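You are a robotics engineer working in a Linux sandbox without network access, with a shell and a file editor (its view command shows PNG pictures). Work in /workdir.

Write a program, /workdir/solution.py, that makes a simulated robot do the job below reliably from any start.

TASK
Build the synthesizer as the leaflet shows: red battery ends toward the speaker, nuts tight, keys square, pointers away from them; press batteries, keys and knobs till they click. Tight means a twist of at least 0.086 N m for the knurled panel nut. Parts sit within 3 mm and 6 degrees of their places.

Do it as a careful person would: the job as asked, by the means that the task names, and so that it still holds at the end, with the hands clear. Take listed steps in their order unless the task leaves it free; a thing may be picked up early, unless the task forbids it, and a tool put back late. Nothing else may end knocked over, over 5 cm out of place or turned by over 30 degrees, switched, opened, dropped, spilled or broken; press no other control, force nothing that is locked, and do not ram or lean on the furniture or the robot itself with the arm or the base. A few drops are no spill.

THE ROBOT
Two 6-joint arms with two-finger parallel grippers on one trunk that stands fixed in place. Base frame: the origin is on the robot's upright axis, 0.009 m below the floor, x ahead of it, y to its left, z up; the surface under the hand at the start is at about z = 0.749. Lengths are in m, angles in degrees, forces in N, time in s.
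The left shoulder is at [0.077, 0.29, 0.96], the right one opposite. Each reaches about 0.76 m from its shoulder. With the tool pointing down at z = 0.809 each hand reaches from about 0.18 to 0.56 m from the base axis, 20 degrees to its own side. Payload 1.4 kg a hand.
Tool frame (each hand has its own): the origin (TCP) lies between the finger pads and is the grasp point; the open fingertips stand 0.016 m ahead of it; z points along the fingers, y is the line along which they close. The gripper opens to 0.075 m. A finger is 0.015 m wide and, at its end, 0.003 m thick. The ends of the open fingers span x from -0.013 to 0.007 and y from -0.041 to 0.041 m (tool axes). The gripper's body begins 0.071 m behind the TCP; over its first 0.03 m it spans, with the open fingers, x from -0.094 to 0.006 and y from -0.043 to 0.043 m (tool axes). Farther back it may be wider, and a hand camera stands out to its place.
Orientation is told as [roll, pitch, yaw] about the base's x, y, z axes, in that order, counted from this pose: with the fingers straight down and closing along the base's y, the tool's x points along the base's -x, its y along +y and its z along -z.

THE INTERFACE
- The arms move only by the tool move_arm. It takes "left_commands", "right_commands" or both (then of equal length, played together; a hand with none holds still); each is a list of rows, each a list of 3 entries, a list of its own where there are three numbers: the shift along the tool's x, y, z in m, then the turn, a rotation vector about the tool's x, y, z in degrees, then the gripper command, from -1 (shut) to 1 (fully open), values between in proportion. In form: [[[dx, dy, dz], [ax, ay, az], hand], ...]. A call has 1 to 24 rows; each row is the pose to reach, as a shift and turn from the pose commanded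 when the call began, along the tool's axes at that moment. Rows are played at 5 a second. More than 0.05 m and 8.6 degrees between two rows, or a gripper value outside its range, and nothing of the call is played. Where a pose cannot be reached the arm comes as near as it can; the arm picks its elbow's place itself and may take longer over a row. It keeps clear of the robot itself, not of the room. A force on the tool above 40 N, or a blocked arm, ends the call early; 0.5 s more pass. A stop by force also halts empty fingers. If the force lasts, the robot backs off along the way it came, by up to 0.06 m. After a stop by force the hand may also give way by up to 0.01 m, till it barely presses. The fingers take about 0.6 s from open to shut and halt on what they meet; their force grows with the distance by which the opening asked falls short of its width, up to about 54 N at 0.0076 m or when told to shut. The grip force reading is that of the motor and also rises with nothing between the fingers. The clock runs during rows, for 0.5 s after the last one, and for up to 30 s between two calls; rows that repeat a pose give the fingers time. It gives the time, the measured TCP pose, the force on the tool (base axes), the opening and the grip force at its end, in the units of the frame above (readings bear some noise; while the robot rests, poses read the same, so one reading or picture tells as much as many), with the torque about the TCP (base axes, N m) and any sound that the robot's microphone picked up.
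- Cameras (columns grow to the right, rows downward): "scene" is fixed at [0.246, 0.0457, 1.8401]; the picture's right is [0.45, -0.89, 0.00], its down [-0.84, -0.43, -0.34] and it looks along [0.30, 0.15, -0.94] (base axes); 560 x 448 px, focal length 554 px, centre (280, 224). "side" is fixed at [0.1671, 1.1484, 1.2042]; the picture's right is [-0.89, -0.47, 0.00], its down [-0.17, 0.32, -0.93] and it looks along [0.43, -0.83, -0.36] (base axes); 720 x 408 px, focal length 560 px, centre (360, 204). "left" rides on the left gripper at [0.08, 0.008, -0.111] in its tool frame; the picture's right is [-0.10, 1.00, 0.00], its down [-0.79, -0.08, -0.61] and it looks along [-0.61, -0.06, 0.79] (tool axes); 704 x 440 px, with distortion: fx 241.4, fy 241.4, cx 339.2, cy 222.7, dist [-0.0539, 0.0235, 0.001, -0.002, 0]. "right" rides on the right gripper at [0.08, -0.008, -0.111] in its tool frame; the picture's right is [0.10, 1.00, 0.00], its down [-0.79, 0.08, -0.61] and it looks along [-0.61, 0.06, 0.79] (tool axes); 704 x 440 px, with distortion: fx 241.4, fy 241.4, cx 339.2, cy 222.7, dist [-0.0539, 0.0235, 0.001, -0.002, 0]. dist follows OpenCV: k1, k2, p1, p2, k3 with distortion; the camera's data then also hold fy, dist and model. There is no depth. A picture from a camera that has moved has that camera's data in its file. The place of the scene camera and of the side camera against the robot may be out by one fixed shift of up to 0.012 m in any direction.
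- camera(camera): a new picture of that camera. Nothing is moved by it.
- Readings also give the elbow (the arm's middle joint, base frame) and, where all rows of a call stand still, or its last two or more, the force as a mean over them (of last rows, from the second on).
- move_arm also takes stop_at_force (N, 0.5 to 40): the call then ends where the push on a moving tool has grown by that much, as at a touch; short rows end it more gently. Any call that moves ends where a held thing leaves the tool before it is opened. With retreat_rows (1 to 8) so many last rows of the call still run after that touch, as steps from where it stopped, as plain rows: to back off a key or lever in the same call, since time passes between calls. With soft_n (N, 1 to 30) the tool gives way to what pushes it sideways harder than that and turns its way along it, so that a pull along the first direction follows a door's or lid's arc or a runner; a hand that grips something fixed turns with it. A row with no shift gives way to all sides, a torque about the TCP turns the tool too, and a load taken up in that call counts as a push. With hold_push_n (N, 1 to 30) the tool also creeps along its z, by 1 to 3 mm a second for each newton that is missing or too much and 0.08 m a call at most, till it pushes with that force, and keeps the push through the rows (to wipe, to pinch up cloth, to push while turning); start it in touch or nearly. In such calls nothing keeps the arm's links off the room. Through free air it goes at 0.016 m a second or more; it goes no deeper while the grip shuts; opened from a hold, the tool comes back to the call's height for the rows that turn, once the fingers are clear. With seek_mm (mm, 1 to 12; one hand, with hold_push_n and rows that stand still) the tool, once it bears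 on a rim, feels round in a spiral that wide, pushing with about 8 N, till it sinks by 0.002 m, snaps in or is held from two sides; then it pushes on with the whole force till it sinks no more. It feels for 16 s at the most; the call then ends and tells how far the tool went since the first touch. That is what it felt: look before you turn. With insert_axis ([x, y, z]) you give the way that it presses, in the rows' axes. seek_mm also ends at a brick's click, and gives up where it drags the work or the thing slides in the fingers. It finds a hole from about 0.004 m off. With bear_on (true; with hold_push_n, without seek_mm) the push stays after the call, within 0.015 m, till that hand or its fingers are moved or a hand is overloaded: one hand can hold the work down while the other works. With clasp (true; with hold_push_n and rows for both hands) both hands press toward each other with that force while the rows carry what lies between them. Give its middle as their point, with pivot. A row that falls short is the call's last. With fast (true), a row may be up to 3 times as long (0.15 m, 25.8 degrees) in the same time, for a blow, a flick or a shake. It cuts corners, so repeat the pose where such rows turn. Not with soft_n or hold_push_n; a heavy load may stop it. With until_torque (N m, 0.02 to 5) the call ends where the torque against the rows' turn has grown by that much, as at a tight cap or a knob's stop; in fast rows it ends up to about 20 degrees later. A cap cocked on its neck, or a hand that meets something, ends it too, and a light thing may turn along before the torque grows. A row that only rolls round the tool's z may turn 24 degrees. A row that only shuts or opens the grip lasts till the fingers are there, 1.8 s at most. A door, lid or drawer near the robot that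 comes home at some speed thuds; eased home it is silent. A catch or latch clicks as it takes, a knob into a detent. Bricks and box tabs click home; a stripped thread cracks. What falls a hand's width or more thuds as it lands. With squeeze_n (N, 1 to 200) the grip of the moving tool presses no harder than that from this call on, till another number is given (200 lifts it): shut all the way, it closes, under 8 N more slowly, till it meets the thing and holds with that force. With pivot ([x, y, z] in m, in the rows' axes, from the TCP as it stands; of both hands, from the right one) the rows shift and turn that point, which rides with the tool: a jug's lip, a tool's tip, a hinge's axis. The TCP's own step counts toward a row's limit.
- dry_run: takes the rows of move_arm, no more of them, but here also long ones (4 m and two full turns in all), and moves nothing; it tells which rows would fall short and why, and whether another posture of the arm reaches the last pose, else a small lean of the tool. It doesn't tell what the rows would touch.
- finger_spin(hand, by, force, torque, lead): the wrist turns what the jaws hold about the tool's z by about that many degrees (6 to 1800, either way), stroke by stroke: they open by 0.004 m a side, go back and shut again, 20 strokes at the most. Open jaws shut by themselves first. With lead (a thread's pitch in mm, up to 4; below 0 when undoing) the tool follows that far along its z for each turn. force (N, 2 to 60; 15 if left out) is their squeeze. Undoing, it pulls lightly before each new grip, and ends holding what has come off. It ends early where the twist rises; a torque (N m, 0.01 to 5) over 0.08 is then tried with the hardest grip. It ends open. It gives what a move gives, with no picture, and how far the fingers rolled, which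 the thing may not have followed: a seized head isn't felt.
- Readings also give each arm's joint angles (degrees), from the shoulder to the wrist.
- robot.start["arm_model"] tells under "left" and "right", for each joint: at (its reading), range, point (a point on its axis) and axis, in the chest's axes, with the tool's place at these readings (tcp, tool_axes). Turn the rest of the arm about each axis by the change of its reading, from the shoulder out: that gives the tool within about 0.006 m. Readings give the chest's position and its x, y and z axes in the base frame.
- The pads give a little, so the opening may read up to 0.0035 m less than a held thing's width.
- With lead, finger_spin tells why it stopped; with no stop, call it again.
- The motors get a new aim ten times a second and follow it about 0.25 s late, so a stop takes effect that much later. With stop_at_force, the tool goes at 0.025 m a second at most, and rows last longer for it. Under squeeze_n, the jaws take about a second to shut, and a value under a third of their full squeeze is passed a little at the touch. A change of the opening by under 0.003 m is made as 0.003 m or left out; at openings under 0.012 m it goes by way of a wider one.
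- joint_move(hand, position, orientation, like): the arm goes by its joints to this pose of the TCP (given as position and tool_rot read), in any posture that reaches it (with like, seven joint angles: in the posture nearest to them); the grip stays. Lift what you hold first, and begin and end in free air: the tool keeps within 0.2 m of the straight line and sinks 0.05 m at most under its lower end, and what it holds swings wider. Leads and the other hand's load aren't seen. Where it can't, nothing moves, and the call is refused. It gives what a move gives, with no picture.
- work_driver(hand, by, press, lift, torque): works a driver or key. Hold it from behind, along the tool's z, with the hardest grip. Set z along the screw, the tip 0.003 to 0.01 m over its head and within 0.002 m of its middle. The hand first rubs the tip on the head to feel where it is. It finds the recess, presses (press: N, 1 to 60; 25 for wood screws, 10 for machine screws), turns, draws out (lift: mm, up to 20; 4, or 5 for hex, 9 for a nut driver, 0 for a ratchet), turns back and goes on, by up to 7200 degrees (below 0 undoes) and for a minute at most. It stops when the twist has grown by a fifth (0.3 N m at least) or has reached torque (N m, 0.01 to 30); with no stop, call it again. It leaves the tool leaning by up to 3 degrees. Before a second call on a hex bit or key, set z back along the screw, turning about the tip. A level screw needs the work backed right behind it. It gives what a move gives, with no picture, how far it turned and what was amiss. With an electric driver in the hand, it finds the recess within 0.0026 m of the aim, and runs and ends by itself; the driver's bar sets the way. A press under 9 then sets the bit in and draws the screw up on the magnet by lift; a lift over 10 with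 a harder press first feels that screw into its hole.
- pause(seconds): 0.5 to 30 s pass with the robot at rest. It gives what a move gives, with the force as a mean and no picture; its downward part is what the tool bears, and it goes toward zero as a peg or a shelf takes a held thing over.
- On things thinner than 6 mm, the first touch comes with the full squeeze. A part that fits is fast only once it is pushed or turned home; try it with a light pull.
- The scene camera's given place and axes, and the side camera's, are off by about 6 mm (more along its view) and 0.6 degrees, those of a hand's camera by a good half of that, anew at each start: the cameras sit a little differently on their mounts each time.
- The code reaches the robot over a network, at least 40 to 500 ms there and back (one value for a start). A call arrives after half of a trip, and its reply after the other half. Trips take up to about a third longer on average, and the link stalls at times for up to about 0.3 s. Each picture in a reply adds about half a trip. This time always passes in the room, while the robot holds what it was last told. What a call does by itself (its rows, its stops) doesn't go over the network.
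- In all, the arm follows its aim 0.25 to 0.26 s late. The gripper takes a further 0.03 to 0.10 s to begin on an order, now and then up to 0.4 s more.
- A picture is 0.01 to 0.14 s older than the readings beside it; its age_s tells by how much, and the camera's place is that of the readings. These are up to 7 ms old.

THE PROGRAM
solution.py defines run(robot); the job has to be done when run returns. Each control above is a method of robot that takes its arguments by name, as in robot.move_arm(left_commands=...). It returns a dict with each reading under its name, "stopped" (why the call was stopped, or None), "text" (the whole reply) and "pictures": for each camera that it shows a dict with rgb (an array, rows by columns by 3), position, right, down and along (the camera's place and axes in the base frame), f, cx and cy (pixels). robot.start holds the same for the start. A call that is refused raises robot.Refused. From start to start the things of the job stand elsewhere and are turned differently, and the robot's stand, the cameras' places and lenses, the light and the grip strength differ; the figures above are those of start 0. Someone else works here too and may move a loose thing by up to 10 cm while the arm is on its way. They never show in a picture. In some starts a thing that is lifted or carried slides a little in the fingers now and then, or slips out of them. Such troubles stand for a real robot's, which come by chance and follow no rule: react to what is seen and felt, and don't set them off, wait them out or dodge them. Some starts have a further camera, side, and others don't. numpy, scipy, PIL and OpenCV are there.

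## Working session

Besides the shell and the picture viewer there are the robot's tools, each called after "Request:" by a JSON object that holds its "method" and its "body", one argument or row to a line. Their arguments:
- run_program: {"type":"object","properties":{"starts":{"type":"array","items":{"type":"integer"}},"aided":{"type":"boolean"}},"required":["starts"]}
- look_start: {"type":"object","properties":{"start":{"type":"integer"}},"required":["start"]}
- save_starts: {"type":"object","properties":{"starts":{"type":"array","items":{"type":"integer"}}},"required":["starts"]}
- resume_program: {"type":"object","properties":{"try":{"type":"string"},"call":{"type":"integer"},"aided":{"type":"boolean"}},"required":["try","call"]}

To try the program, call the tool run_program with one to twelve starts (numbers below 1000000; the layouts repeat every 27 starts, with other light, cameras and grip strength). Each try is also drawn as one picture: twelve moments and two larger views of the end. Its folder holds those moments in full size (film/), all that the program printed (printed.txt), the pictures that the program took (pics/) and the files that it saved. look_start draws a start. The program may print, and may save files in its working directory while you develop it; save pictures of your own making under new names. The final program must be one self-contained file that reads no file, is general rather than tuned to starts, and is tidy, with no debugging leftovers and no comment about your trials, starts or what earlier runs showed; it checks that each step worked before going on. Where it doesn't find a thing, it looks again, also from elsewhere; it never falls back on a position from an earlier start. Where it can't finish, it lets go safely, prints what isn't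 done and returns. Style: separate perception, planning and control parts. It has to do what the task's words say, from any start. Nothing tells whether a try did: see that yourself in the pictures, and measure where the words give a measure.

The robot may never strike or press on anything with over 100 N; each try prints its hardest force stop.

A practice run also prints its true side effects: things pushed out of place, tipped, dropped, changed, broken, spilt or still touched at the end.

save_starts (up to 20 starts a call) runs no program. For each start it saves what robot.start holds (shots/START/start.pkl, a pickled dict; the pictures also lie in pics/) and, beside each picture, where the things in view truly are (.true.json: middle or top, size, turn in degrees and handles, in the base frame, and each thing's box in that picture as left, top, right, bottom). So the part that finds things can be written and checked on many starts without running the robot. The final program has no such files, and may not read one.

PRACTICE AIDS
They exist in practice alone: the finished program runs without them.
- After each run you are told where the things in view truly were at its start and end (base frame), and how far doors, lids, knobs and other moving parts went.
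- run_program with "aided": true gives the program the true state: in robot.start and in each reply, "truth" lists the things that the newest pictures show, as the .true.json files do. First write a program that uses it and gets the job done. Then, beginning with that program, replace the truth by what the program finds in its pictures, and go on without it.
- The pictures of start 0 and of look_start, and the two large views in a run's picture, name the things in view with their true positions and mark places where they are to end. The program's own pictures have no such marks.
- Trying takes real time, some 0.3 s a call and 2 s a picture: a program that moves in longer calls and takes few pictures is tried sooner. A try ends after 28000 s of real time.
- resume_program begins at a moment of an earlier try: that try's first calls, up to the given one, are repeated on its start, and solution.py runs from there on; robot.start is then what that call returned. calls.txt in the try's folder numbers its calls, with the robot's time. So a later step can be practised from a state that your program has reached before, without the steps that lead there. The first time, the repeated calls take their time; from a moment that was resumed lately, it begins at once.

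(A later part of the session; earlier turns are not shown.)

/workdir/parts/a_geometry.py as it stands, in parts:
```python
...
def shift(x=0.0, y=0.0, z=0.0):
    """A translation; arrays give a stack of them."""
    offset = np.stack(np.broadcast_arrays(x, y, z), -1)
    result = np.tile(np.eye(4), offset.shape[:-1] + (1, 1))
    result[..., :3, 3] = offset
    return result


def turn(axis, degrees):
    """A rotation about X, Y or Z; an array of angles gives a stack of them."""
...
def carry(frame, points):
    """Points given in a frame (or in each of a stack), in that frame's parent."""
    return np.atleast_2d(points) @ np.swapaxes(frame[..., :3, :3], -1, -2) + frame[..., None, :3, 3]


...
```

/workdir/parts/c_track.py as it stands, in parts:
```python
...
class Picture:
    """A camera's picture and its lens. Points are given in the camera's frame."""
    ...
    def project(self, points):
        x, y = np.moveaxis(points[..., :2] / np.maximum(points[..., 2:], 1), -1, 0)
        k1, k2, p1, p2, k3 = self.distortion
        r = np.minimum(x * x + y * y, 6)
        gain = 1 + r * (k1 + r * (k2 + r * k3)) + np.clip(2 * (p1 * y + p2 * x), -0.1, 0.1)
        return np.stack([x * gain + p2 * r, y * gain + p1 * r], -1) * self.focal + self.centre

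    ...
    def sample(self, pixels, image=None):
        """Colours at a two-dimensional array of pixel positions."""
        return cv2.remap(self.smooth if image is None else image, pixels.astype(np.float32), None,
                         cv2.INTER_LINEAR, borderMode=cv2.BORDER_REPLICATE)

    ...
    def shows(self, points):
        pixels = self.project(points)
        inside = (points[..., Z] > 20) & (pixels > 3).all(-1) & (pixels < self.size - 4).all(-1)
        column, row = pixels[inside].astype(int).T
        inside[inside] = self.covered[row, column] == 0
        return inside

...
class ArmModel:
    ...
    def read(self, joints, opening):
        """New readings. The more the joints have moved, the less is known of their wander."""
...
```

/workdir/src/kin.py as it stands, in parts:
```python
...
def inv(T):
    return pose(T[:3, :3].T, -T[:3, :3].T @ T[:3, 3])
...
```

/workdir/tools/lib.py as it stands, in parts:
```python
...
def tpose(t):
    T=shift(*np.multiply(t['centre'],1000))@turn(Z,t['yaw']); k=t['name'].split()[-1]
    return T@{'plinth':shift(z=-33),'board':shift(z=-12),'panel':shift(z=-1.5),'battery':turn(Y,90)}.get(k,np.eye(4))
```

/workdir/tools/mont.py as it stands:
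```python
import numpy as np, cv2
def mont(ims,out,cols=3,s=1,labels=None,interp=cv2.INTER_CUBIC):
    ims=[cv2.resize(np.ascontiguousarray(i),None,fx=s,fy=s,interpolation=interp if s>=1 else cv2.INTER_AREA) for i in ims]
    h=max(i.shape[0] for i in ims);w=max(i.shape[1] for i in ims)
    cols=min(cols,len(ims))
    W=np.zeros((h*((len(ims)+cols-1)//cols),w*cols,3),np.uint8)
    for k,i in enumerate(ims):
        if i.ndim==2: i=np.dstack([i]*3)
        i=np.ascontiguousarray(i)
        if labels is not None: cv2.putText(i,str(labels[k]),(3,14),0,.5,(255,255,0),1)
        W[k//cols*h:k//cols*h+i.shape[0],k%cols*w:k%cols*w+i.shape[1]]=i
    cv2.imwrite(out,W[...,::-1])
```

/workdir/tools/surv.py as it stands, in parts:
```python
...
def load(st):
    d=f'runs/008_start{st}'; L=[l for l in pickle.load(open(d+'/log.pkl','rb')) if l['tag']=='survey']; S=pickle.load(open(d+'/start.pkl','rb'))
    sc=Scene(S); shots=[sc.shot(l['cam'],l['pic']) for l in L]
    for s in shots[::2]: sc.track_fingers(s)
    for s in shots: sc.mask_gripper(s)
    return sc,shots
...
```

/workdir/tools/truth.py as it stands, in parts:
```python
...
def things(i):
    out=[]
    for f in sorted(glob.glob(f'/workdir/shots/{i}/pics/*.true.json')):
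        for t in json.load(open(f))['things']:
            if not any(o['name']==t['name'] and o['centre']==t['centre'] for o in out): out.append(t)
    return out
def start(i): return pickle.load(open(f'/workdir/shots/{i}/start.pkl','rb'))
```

```bash
cd /workdir && cat parts/d_scene.py parts/e_find.py tools/lib.py tools/surv.py tools/truth.py
```

```text
def read_tool(reply, side):
    """The tool's pose as the motors read it."""
    rotation = Rotation.from_euler("xyz", reply[side + "_tool_rot"], degrees=True).as_matrix()
    return pose(rotation, np.multiply(reply[side + "_position"], 1000)) @ FINGERS_DOWN


Shot = namedtuple("Shot", "side picture joints opening")


class Scene:
    """All that is known about the arms, their cameras and the things on the table."""
    TABLE_HEIGHT = 743

    def __init__(self, start):
        self.belief = belief = Belief()
        self.arms = {side: ArmModel(belief, side) for side in SHOULDERS}
        self.mounts, self.cameras, self.fingers = {}, {}, {}
        self.table = Body(belief, "table").put(None, shift(z=self.TABLE_HEIGHT), doubt((0, 0, 10), 0))
        self.trays = [Body(belief, side + " tray", tray_shape()) for side in SHOULDERS]
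        self.plinth = Body(belief, "plinth", plinth_shape())
        self.batteries = [Body(belief, "battery", battery_shape()) for _ in HOLDERS]
        self.speaker = Body(belief, "speaker", speaker_shape())
        self.board = Body(belief, "circuit board", board_shape())
        self.panel = Body(belief, "front panel", panel_shape())
        self.nuts = [Body(belief, "nut", nut_shape()) for _ in STUDS]
        self.knobs = [Body(belief, colour + " knob", knob_shape(colour)) for colour in KNOB_PLACES]
        self.keys = [Body(belief, "key", key_shape()) for _ in KEY_PLACES]
        self.parts = [self.plinth, *self.batteries, self.speaker, self.board, self.panel,
                      *self.nuts, *self.knobs, *self.keys]
        for side, arm in self.arms.items():
            tool = read_tool(start, side)
            arm.read(solve_joints(side, tool), 1000 * start[side + "_opening"])
            self.mounts[side] = inv(tool) @ Picture(start["pictures"][side]).reported
            self.cameras[side] = Body(belief, "camera").put(arm, self.mounts[side], doubt((2, 2, 4), 0.25))
            self.fingers[side] = Body(belief, "fingers").put(arm, np.eye(4), doubt(0.3, 0.1))

    def shot(self, side, data):
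        picture = Picture(data)
        joints = solve_joints(side, picture.reported @ inv(self.mounts[side]))
        return Shot(side, picture, joints, self.arms[side].opening)

    def recall(self, shot):
        """Sets the arm's model to the moment of a shot; gives the camera's pose."""
        self.arms[shot.side].read(shot.joints, shot.opening)
        return self.cameras[shot.side].pose

    def mask_gripper(self, shot):
        shot.picture.covered[:] = 0
        shot.picture.cover(finger_shape(round(shot.opening)), inv(self.cameras[shot.side].local))

    def placed(self, side, without):
        """The shapes around, with their views in one hand's camera."""
        camera = inv(self.cameras[side].pose)
        things = [(body.shape, body.pose) for body in self.trays + self.parts if body.parent and body is not without]
        things += [(finger_shape(round(arm.opening)), arm.pose) for arm in self.arms.values() if arm.side != side]
        return [(shape, camera @ place) for shape, place in things]

    def measure(self, shot, body):
        expected, _, spread = self.belief.expect(self.cameras[shot.side], body)
        return locate(shot.picture, body.shape, self.placed(shot.side, body), expected, spread)

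    def track(self, shot, body, least=0.4):
        """Corrects all estimates by a body's edges in a shot; gives the fit, or None if it isn't seen there."""
        fit, camera = self.measure(shot, body), self.cameras[shot.side]
        if fit.score < least or self.belief.surprise(camera, body, fit) > 7:
            return None
        self.belief.fuse(camera, body, fit)
        return fit

    def track_fingers(self, shot):
        """Finds how the camera sits on its hand from the fingers' outline."""
        self.fingers[shot.side].shape = finger_shape(shot.opening)
        return self.track(shot, self.fingers[shot.side], 0.6)
# =============================================================================
# Perception 3: finding things whose place is not known
# =============================================================================

SEARCHED = np.array([[140, -540], [880, 880]])
ON_FLOOR = ((3, 3, 0.3), (0.2, 0.2, 8))
PROPPED = ((3, 3, 3), (10, 10, 10))

# How a kind stands out from above: weights of log red, green and blue, length, width, height.
Look = namedtuple("Look", "tint length width height")
DARK = (-0.33, -0.33, -0.33)
LOOKS = {
    "tray": [Look((-1, 0, 0.3), 264, 250, 8)],
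    "plinth": [Look((0, -0.6, -0.4), 262, 82, 14)],
    "board": [Look((-1, 1, 0), 252, 58, 20)],
    "panel": [Look(DARK, 252, 60, 20)],
    "speaker": [Look(DARK, 33, 33, 22)],
    "battery": [Look((-1, 1, 0), 38, 15, 12)],
    "red knob": [Look((1, -1, 0), 20, 20, 12)],
    "yellow knob": [Look((0.3, 0.7, -1), 20, 20, 12)],
    "green knob": [Look((-0.7, 1, -0.3), 20, 20, 12)],
    "blue knob": [Look((-0.7, -0.3, 1), 20, 20, 12)],
    "key": [Look((-0.3, 0, 1.3), 20, 20, 14)],
    "nut": [Look(DARK, 6, 6, 21), Look(DARK, 6, 6, 13), Look((-2, 0, 2), 16, 16, 10), Look(DARK, 16, 16, 12),
            Look((0, 0, 1), 16, 16, 16)]}


def slopes_from_above(views, tint, height, cell):
    """The direction in which a tint grows sharply, on a level grid, averaged over views; and the grid's corner."""
    eyes = np.array([camera[:2, 3] for _, camera in views])
    low, high = np.maximum(eyes.min(0) - 430, SEARCHED[0]), np.minimum(eyes.max(0) + 430, SEARCHED[1])
    x, y = np.meshgrid(*(np.arange(a + 1.5 * cell, b, 4 * cell) for a, b in zip(low, high)), indexing="ij")
    total, count = 0, 0.05
    for picture, camera in views:
        points = carry(inv(camera), np.dstack([x, y, np.full(x.shape, height)]))
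        weight = cv2.erode(picture.shows(points) * ((camera[Z, 3] - height) / norm(points, axis=2)) ** 4,
                           cv2.getStructuringElement(cv2.MORPH_CROSS, (3, 3)))
        weight, pixels = (cv2.resize(a.astype(np.float32), None, fx=4, fy=4) for a in (weight, picture.project(points)))
        value = cv2.GaussianBlur(picture.sample(pixels, picture.log_blur(1.0) @ np.float32(tint)), (0, 0), 0.8)
        along_x, along_y = np.gradient(value)
        total = total + np.array([along_x, along_y]) * (weight / (cv2.magnitude(along_x, along_y) + 0.05))
        count = count + weight
    return total / count, low


def candidates(views, look, table, most):
    """The places on the table that stand out with this look on all four sides, as (merit, pose), best first."""
    cell = 4 if look.length > 100 else 1.5
    slopes, corner = slopes_from_above(views, look.tint, table[Z, 3] + look.height, cell)
    rows, columns = slopes.shape[1:]
    half = np.array([look.length, look.width]) / 2 / cell
    border = int(norm(half)) + 2
    slopes = np.pad(slopes, ((0, 0), (border, border), (border, border)))
    best, best_yaw = np.zeros((2, rows, columns), np.float32)
    for yaw in [0] if look.length == look.width else range(-90, 90, 3 if look.length > 100 else 15):
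        sides = []
        for quarter in range(4):
            out, along = turn(Z, yaw + 90 * quarter)[:2, :2].T.astype(np.float32)
            inward = cv2.dilate(-out[X] * slopes[X] - out[Y] * slopes[Y], np.ones((3, 3) if half[0] > 3 else (1, 1)))
            marks = np.linspace(-0.85, 0.85, 7) if look.length > 100 else np.linspace(-0.4, 0.4, 3)
            offsets = np.rint(border + out * half[quarter % 2] + np.outer(marks, along) * half[1 - quarter % 2])
            sides.append(sum(inward[i:i + rows, j:j + columns] for i, j in offsets.astype(int)) / len(marks))
        merit = np.sqrt(np.sqrt(np.prod(np.maximum(sides, 0.02), 0)))
        best_yaw[merit > best] = yaw
        best = np.maximum(best, merit)
    peaks = np.argwhere((best >= cv2.dilate(best, np.ones((13, 13)))) & (best > 0.08))
    peaks = sorted(map(tuple, peaks), key=lambda peak: -best[peak])[:most]
    return [(best[peak], table @ shift(*corner + np.multiply(peak, cell)) @ turn(Z, best_yaw[peak])) for peak in peaks]
import os; os.environ['OPENBLAS_NUM_THREADS']='1'
import sys,glob,pickle,time,json; sys.path[:0]=['/workdir/tools']
for _f in sorted(glob.glob('/workdir/parts/[a-y]_*.py')): exec(compile(open(_f).read(),_f,'exec'))
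from mont import mont; import truth
cv2.setNumThreads(1); np.set_printoptions(precision=2,suppress=True,linewidth=170)
def draw(sc,shot,s=2,bodies=None,crop=None):
    im=cv2.resize(shot.picture.rgb,None,fx=s,fy=s,interpolation=cv2.INTER_CUBIC); C=inv(sc.cameras[shot.side].pose); U=[]
    for b in bodies or sc.trays+sc.parts:
        if b.parent is None: continue
        o=Outline(shot.picture,b.shape,C@b.pose,sc.placed(shot.side,b),2/s)
        if len(o.points): u=((o.in_picture(C@b.pose)[0]+.5)*s).astype(int); im[u[:,1],u[:,0]]=(0,255,255); U.append(u)
    if crop and U: u=np.vstack(U); a=np.maximum(u.min(0)-crop,0); e=u.max(0)+crop; im=im[a[1]:e[1],a[0]:e[0]]
    return im
def tpose(t):
    T=shift(*np.multiply(t['centre'],1000))@turn(Z,t['yaw']); k=t['name'].split()[-1]
    return T@{'plinth':shift(z=-33),'board':shift(z=-12),'panel':shift(z=-1.5),'battery':turn(Y,90)}.get(k,np.eye(4))
exec(open('/workdir/tools/lib.py').read())
def load(st):
    d=f'runs/008_start{st}'; L=[l for l in pickle.load(open(d+'/log.pkl','rb')) if l['tag']=='survey']; S=pickle.load(open(d+'/start.pkl','rb'))
    sc=Scene(S); shots=[sc.shot(l['cam'],l['pic']) for l in L]
    for s in shots[::2]: sc.track_fingers(s)
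    for s in shots: sc.mask_gripper(s)
    return sc,shots
def aided(sc,shots,st):
    for b in (sc.plinth,sc.board,sc.panel):
        T=tpose([t for t in truth.things(st%27) if b.name in t['name']][0])
        if b is sc.plinth: z=T[2,3]
        b.put(sc.table,shift(z=-z)@T,{'plinth':doubt((1,1,0),(0,0,1)),'panel':doubt((1,1,2),(0,0,1)),'board':doubt(3,(3,7,1))}[b.kind])
    for s in shots[4:8]+shots[:4]+shots[:7:-1]:
        sc.recall(s)
        for b in (sc.plinth,sc.board,sc.panel):
            f=sc.measure(s,b)
            if f.share>.3 and f.score>.48: sc.belief.fuse(sc.cameras[s.side],b,f)
import json,glob,pickle
def things(i):
    out=[]
    for f in sorted(glob.glob(f'/workdir/shots/{i}/pics/*.true.json')):
        for t in json.load(open(f))['things']:
            if not any(o['name']==t['name'] and o['centre']==t['centre'] for o in out): out.append(t)
    return out
def start(i): return pickle.load(open(f'/workdir/shots/{i}/start.pkl','rb'))
```

View /workdir/start0/pics/000_scene.png

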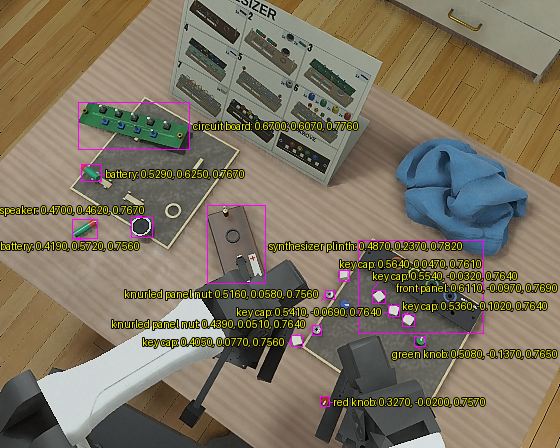

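View /workdir/start0/pics/000_side.png

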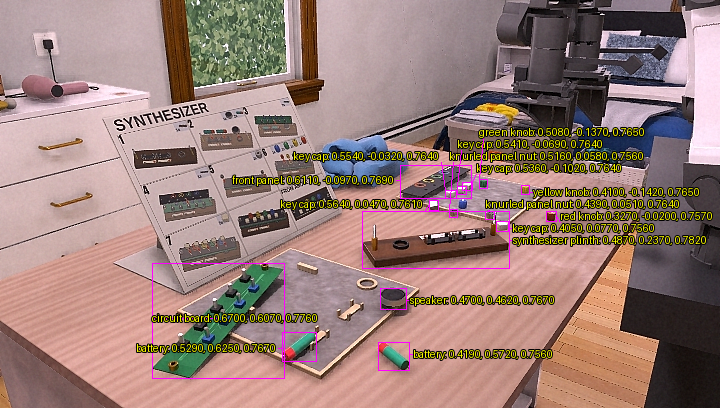

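```bash
cd /workdir && cat solution.py | head -120; echo ------; cat src/exp.py; ls runs; ls shots/0 shots/0/pics; python -c "
import sys; sys.path[:0]=['tools']
import truth
for t in truth.things(0): print({k:v for k,v in t.items() if k!='box'})
import json
print(json.load(open('shots/0/pics/000_scene.true.json')).keys())
"
```

```text
import numpy as np
from scipy.spatial.transform import Rotation

DOWN = np.diag([-1.0, 1.0, -1.0])
def rx(a):
    c, s = np.cos(np.radians(a)), np.sin(np.radians(a)); return np.array([[1, 0, 0], [0, c, -s], [0, s, c]])
def ry(a):
    c, s = np.cos(np.radians(a)), np.sin(np.radians(a)); return np.array([[c, 0, s], [0, 1, 0], [-s, 0, c]])
def rz(a):
    c, s = np.cos(np.radians(a)), np.sin(np.radians(a)); return np.array([[c, -s, 0], [s, c, 0], [0, 0, 1]])
def pose(R=None, p=(0, 0, 0)):
    T = np.eye(4); T[:3, 3] = p
    if R is not None: T[:3, :3] = R
    return T
def inv(T):
    return pose(T[:3, :3].T, -T[:3, :3].T @ T[:3, 3])
def rotvec(R): return Rotation.from_matrix(R).as_rotvec(degrees=True)
def from_rotvec(v): return Rotation.from_rotvec(v, degrees=True).as_matrix()
def from_rpy(r): return rz(r[2]) @ ry(r[1]) @ rx(r[0]) @ DOWN
def to_rpy(R): return Rotation.from_matrix(R @ DOWN).as_euler('xyz', degrees=True)
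BASE = {'left': np.array([0.06, 0.3, 0.96]), 'right': np.array([0.06, -0.3, 0.96])}
LOW = np.array([-148, -88, 2, -88, -88, -118.]); HIGH = np.array([148, 118, 175, 88, 88, 118.])
def joints(hand, a):
    s = -1 if hand == 'left' else 1
    return np.array([s * a[0], a[1], a[3], a[4], s * (a[5] - 90), s * a[6]])
def links(hand, q):
    T = pose(rz(q[0]), BASE[hand]); out = [T]
    for R, p in ((ry(q[1]), (.02, 0, 0)), (ry(q[2]), (0, 0, .264)), (ry(q[3]), (-.06, 0, .245)), (rx(q[4]), (0, 0, .074)), (rz(q[5]), (0, 0, 0)), (None, (.044, 0, .1663))):
        T = T @ pose(R, p); out.append(T)
    return out
def fk(hand, q): return links(hand, q)[-1]
L2 = np.hypot(.06, .245); A2 = np.degrees(np.arctan2(.06, .245))
def ik(hand, T):
    R = T[:3, :3]; W = T[:3, 3] - R @ [.044, 0, .1663] - BASE[hand]
    q1 = np.degrees(np.arctan2(W[1], W[0])); M = rz(-q1) @ R
    phi = np.degrees(np.arctan2(M[0, 2], M[2, 2])) % 360
    q5 = -np.degrees(np.arcsin(np.clip(M[1, 2], -1, 1))); q6 = np.degrees(np.arctan2(M[1, 0], M[1, 1]))
    r = np.hypot(W[0], W[1]) - .02 - .074 * np.sin(np.radians(phi)); z = W[2] - .074 * np.cos(np.radians(phi))
    c = (r * r + z * z - .264 ** 2 - L2 ** 2) / (2 * .264 * L2)
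    if abs(c) > 1: return None
    e = np.arccos(c)
    q2 = np.degrees(np.arctan2(r, z) - np.arctan2(L2 * np.sin(e), .264 + L2 * c)); q3 = np.degrees(e) + A2
    return np.array([q1, q2, q3, phi - q2 - q3, q5, q6])
def margin(hand, T):
    q = ik(hand, T)
    if q is None: return -99
    return min((q - LOW).min(), (HIGH - q).min(), q[2] - 28)
import time, pickle, os
np.set_printoptions(precision=2,suppress=True,linewidth=150)
LOG=[]; F=open('log.txt','w')
def log(*a): print(*a,file=F,flush=True)
class X:
    def __init__(s,robot):
        s.robot=robot; s.r=robot.start; s.TR=s.r.get('truth'); s.cmd={h:s.meas(h) for h in BASE}; s.g={h:1 for h in BASE}
    def find(s,n): return [t for t in s.TR if n in t['name']]
    def meas(s,h): return pose(from_rpy(s.r[h+'_tool_rot']),s.r[h+'_position'])
    def q(s,h): return ik(h,s.meas(h))
    def jm(s,h,T):
        s.r=s.robot.joint_move(hand=h,position=T[:3,3].tolist(),orientation=to_rpy(T[:3,:3]).tolist()); s.cmd[h]=T
    def mv(s,h,Ts,g=None,step=.03,**kw):
        if g is not None: s.g[h]=g
        if not isinstance(Ts,list): Ts=[Ts]
        rows=[]; A=s.cmd[h]
        for T in Ts:
            D=inv(A)@T; rv=rotvec(D[:3,:3]); n=int(max(np.ceil(np.linalg.norm(D[:3,3])/step),np.ceil(np.linalg.norm(rv)/7),1))
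            for k in range(1,n+1):
                E=inv(s.cmd[h])@A@pose(from_rotvec(rv*k/n),D[:3,3]*k/n); rows.append([E[:3,3].tolist(),rotvec(E[:3,:3]).tolist(),s.g[h]])
            A=T
        s.r=s.robot.move_arm(**{h+'_commands':rows},**kw); s.cmd[h]=A
        return s.r
    def say(s,h,*a):
        r=s.r; log(*a,r['time'],np.array(r[h+'_position'])*1000,r[h+'_tool_rot'],r[h+'_wrist_force'],r[h+'_opening'],r[h+'_grasp_force'],r['stopped'],[l for l in r['text'].split('\n') if not l.startswith(('left_','right_','chest','time')) and 'joints allow' not in l])
    def cam(s,c,tag):
        r=s.robot.camera(camera=c); LOG.append(dict(tag=tag,cam=c,pic=r['pictures'][c],read={k:v for k,v in s.r.items() if k not in('pictures','truth')},truth=r['truth'])); return r
def polar(h,az,r,z,tilt=0,yaw=0): return pose(rz(az+yaw)@ry(-tilt)@DOWN,[*(BASE[h]+rz(az)@[r,0,0])[:2],z])
def run(robot):
    x=X(robot)
    def go(h,T):
        a=ik(h,x.cmd[h]); b=ik(h,T); n=int(np.ceil(abs(b-a).max()/12))
        x.mv(h,[fk(h,a+(b-a)*k/n) for k in range(1,n+1)]+[T],step=.048)
    def cam(h,tag):
        x.cam(h,tag); LOG[-1]['cmd']=dict(x.cmd)
    x.jm('right',polar('right',-50,.25,.93)); x.jm('left',polar('left',50,.26,.885))
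    x.cam('scene','scene')
    for h,V in (('left',[(50,.26,0),(45,.46,10),(22,.54,28),(15,.46,10),(0,.26,0),(-15,.46,10),(-42,.46,10),(-50,.26,0)]),('right',[(-10,.26,0),(-5,.46,10),(20,.54,28),(20,.46,10),(42,.46,10),(45,.26,0)])):
        for az,r,t in V:
            go(h,polar(h,az,r,.885,t)); x.say(h,az,r); cam(h,'survey')
        if h=='left': x.jm(h,polar(h,40,.25,.93))
    if not os.getcwd().endswith(('start28','start33')): return
    for yaw in (0,90,45):
        x.jm('right',pose(rz(yaw)@DOWN,(.33,-.1,.87)))
        for T in (pose(rz(-90)@ry(-50)@DOWN,(.31,.09,.95)),pose(rz(-90)@ry(-45)@DOWN,(.31,.09,1.0))):
            try: x.jm('left',T)
            except robot.Refused as e: log(e); continue
            x.r=robot.pause(seconds=.5); cam('left','hand')
    x.jm('left',polar('left',40,.25,.93))
    for r in (.24,.2,.17,.14):
        for az,yaw in ((0,0),(40,0),(60,0),(0,90)):
            E=inv(x.cmd['right'])@polar('right',az,r,.78,0,yaw); log(r,az,yaw,robot.dry_run(right_commands=[[E[:3,3].tolist(),rotvec(E[:3,:3]).tolist(),1]])['text'][:150])
_run=run
def run(robot):
    try: _run(robot)
    finally: pickle.dump(LOG,open('log.pkl','wb')); pickle.dump(robot.start,open('start.pkl','wb'))
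------
import time, pickle, os
np.set_printoptions(precision=2,suppress=True,linewidth=150)
LOG=[]; F=open('log.txt','w')
def log(*a): print(*a,file=F,flush=True)
class X:
    def __init__(s,robot):
        s.robot=robot; s.r=robot.start; s.TR=s.r.get('truth'); s.cmd={h:s.meas(h) for h in BASE}; s.g={h:1 for h in BASE}
    def find(s,n): return [t for t in s.TR if n in t['name']]
    def meas(s,h): return pose(from_rpy(s.r[h+'_tool_rot']),s.r[h+'_position'])
    def q(s,h): return ik(h,s.meas(h))
    def jm(s,h,T):
        s.r=s.robot.joint_move(hand=h,position=T[:3,3].tolist(),orientation=to_rpy(T[:3,:3]).tolist()); s.cmd[h]=T
    def mv(s,h,Ts,g=None,step=.03,**kw):
        if g is not None: s.g[h]=g
        if not isinstance(Ts,list): Ts=[Ts]
        rows=[]; A=s.cmd[h]
        for T in Ts:
            D=inv(A)@T; rv=rotvec(D[:3,:3]); n=int(max(np.ceil(np.linalg.norm(D[:3,3])/step),np.ceil(np.linalg.norm(rv)/7),1))
            for k in range(1,n+1):
                E=inv(s.cmd[h])@A@pose(from_rotvec(rv*k/n),D[:3,3]*k/n); rows.append([E[:3,3].tolist(),rotvec(E[:3,:3]).tolist(),s.g[h]])
            A=T
        s.r=s.robot.move_arm(**{h+'_commands':rows},**kw); s.cmd[h]=A
        return s.r
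    def say(s,h,*a):
        r=s.r; log(*a,r['time'],np.array(r[h+'_position'])*1000,r[h+'_tool_rot'],r[h+'_wrist_force'],r[h+'_opening'],r[h+'_grasp_force'],r['stopped'],[l for l in r['text'].split('\n') if not l.startswith(('left_','right_','chest','time')) and 'joints allow' not in l])
    def cam(s,c,tag):
        r=s.robot.camera(camera=c); LOG.append(dict(tag=tag,cam=c,pic=r['pictures'][c],read={k:v for k,v in s.r.items() if k not in('pictures','truth')},truth=r['truth'])); return r
003_start0
005_start1
005_start13
005_start2
005_start9
006_start17
006_start2
007_start17
007_start2
007_start5
008_start28
008_start33
008_start36
008_start39
008_start49
008_start53
shots/0:
pics
start.pkl

shots/0/pics:
000_left.json
000_left.png
000_left.true.json
000_right.json
000_right.png
000_right.true.json
000_scene.json
000_scene.png
000_scene.true.json
000_side.json
000_side.png
000_side.true.json
{'name': 'synthesizer plinth', 'centre': [0.487, 0.237, 0.782], 'size': [0.26, 0.08, 0.066], 'yaw': 44.0, 'tilt': 0, 'foot_top_z': [0.749, 0.815]}
{'name': 'speaker', 'centre': [0.47, 0.462, 0.767], 'size': [0.04, 0.04, 0.02], 'yaw': -3.0, 'tilt': 0, 'foot_top_z': [0.757, 0.777]}
{'name': 'circuit board', 'centre': [0.67, 0.607, 0.776], 'size': [0.252, 0.058, 0.024], 'yaw': 97.0, 'tilt': 7, 'foot_top_z': [0.749, 0.804]}
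{'name': 'front panel', 'centre': [0.611, -0.097, 0.769], 'size': [0.252, 0.058, 0.003], 'yaw': -98.0, 'tilt': 0, 'foot_top_z': [0.767, 0.77]}
{'name': 'battery', 'centre': [0.419, 0.572, 0.756], 'size': [0.05, 0.014, 0.014], 'yaw': -27.0, 'tilt': 9, 'foot_top_z': [0.748, 0.764]}
{'name': 'battery', 'centre': [0.529, 0.625, 0.767], 'size': [0.05, 0.014, 0.014], 'yaw': 77.0, 'tilt': 8, 'foot_top_z': [0.757, 0.777]}
{'name': 'knurled panel nut', 'centre': [0.439, 0.051, 0.764], 'size': [0.017, 0.017, 0.013], 'yaw': -71.0, 'tilt': 0, 'foot_top_z': [0.757, 0.77]}
{'name': 'knurled panel nut', 'centre': [0.516, 0.058, 0.756], 'size': [0.017, 0.017, 0.013], 'yaw': 105.0, 'tilt': 0, 'foot_top_z': [0.749, 0.762]}
{'name': 'key cap', 'centre': [0.541, -0.069, 0.764], 'size': [0.018, 0.018, 0.013], 'yaw': 7.0, 'tilt': 0, 'foot_top_z': [0.757, 0.77]}
{'name': 'key cap', 'centre': [0.536, -0.102, 0.764], 'size': [0.018, 0.018, 0.013], 'yaw': -100.0, 'tilt': 0, 'foot_top_z': [0.757, 0.77]}
{'name': 'key cap', 'centre': [0.405, 0.077, 0.756], 'size': [0.018, 0.018, 0.013], 'yaw': -139.0, 'tilt': 0, 'foot_top_z': [0.749, 0.762]}
{'name': 'key cap', 'centre': [0.554, -0.032, 0.764], 'size': [0.018, 0.018, 0.013], 'yaw': 61.0, 'tilt': 0, 'foot_top_z': [0.757, 0.77]}
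{'name': 'key cap', 'centre': [0.564, 0.047, 0.761], 'size': [0.018, 0.018, 0.013], 'yaw': -159.0, 'tilt': 30, 'foot_top_z': [0.749, 0.773]}
{'name': 'red knob', 'centre': [0.327, -0.02, 0.757], 'size': [0.018, 0.018, 0.016], 'yaw': 86.0, 'tilt': 0, 'foot_top_z': [0.749, 0.765]}
{'name': 'yellow knob', 'centre': [0.41, -0.142, 0.765], 'size': [0.018, 0.018, 0.016], 'yaw': 109.0, 'tilt': 0, 'foot_top_z': [0.757, 0.773]}
{'name': 'green knob', 'centre': [0.508, -0.137, 0.765], 'size': [0.018, 0.018, 0.016], 'yaw': -87.0, 'tilt': 0, 'foot_top_z': [0.757, 0.773]}
dict_keys(['time_s', 'things'])
```

```bash
cd /workdir && cat tools/mont.py && cat > /tmp/edge.py <<'EOF'
exec(open('/workdir/tools/lib.py').read())
ims=[]
for i in range(27):
    S=truth.start(i); th=truth.things(i)
    P=tpose([t for t in th if 'front' in t['name']][0]); tray=P@turn(Z,90)@shift(-95.5,0,-18)
    pic=Picture(S['pictures']['scene'])
    x,y=np.meshgrid(np.arange(250,-500,-5.),np.arange(850,-350,-5.),indexing='ij')
    pts=carry(inv(pic.reported)@tray,np.dstack([x,y,0*x])); im=pic.sample(pic.project(pts)).astype(np.uint8); im[~pic.shows(pts)]=0
    im[(250+137+140)//5,::3]=(255,0,0)
    for s in SHOULDERS:
        p=carry(inv(tray),SHOULDERS[s])[0]; c=(int((850-p[1])/5),int((250-p[0])/5)); cv2.circle(im,c,94,(0,255,255),1)
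    cv2.putText(im,str(i),(2,12),0,.45,(255,255,0),1); ims.append(im)
ims+=[ims[0]*0]*3
cv2.imwrite('v/edge.png',np.vstack([np.hstack(ims[k:k+5]) for k in range(0,30,5)])[...,::-1])
EOF
python /tmp/edge.py
```

```text
import numpy as np, cv2
def mont(ims,out,cols=3,s=1,labels=None,interp=cv2.INTER_CUBIC):
    ims=[cv2.resize(np.ascontiguousarray(i),None,fx=s,fy=s,interpolation=interp if s>=1 else cv2.INTER_AREA) for i in ims]
    h=max(i.shape[0] for i in ims);w=max(i.shape[1] for i in ims)
    cols=min(cols,len(ims))
    W=np.zeros((h*((len(ims)+cols-1)//cols),w*cols,3),np.uint8)
    for k,i in enumerate(ims):
        if i.ndim==2: i=np.dstack([i]*3)
        i=np.ascontiguousarray(i)
        if labels is not None: cv2.putText(i,str(labels[k]),(3,14),0,.5,(255,255,0),1)
        W[k//cols*h:k//cols*h+i.shape[0],k%cols*w:k%cols*w+i.shape[1]]=i
    cv2.imwrite(out,W[...,::-1])
```

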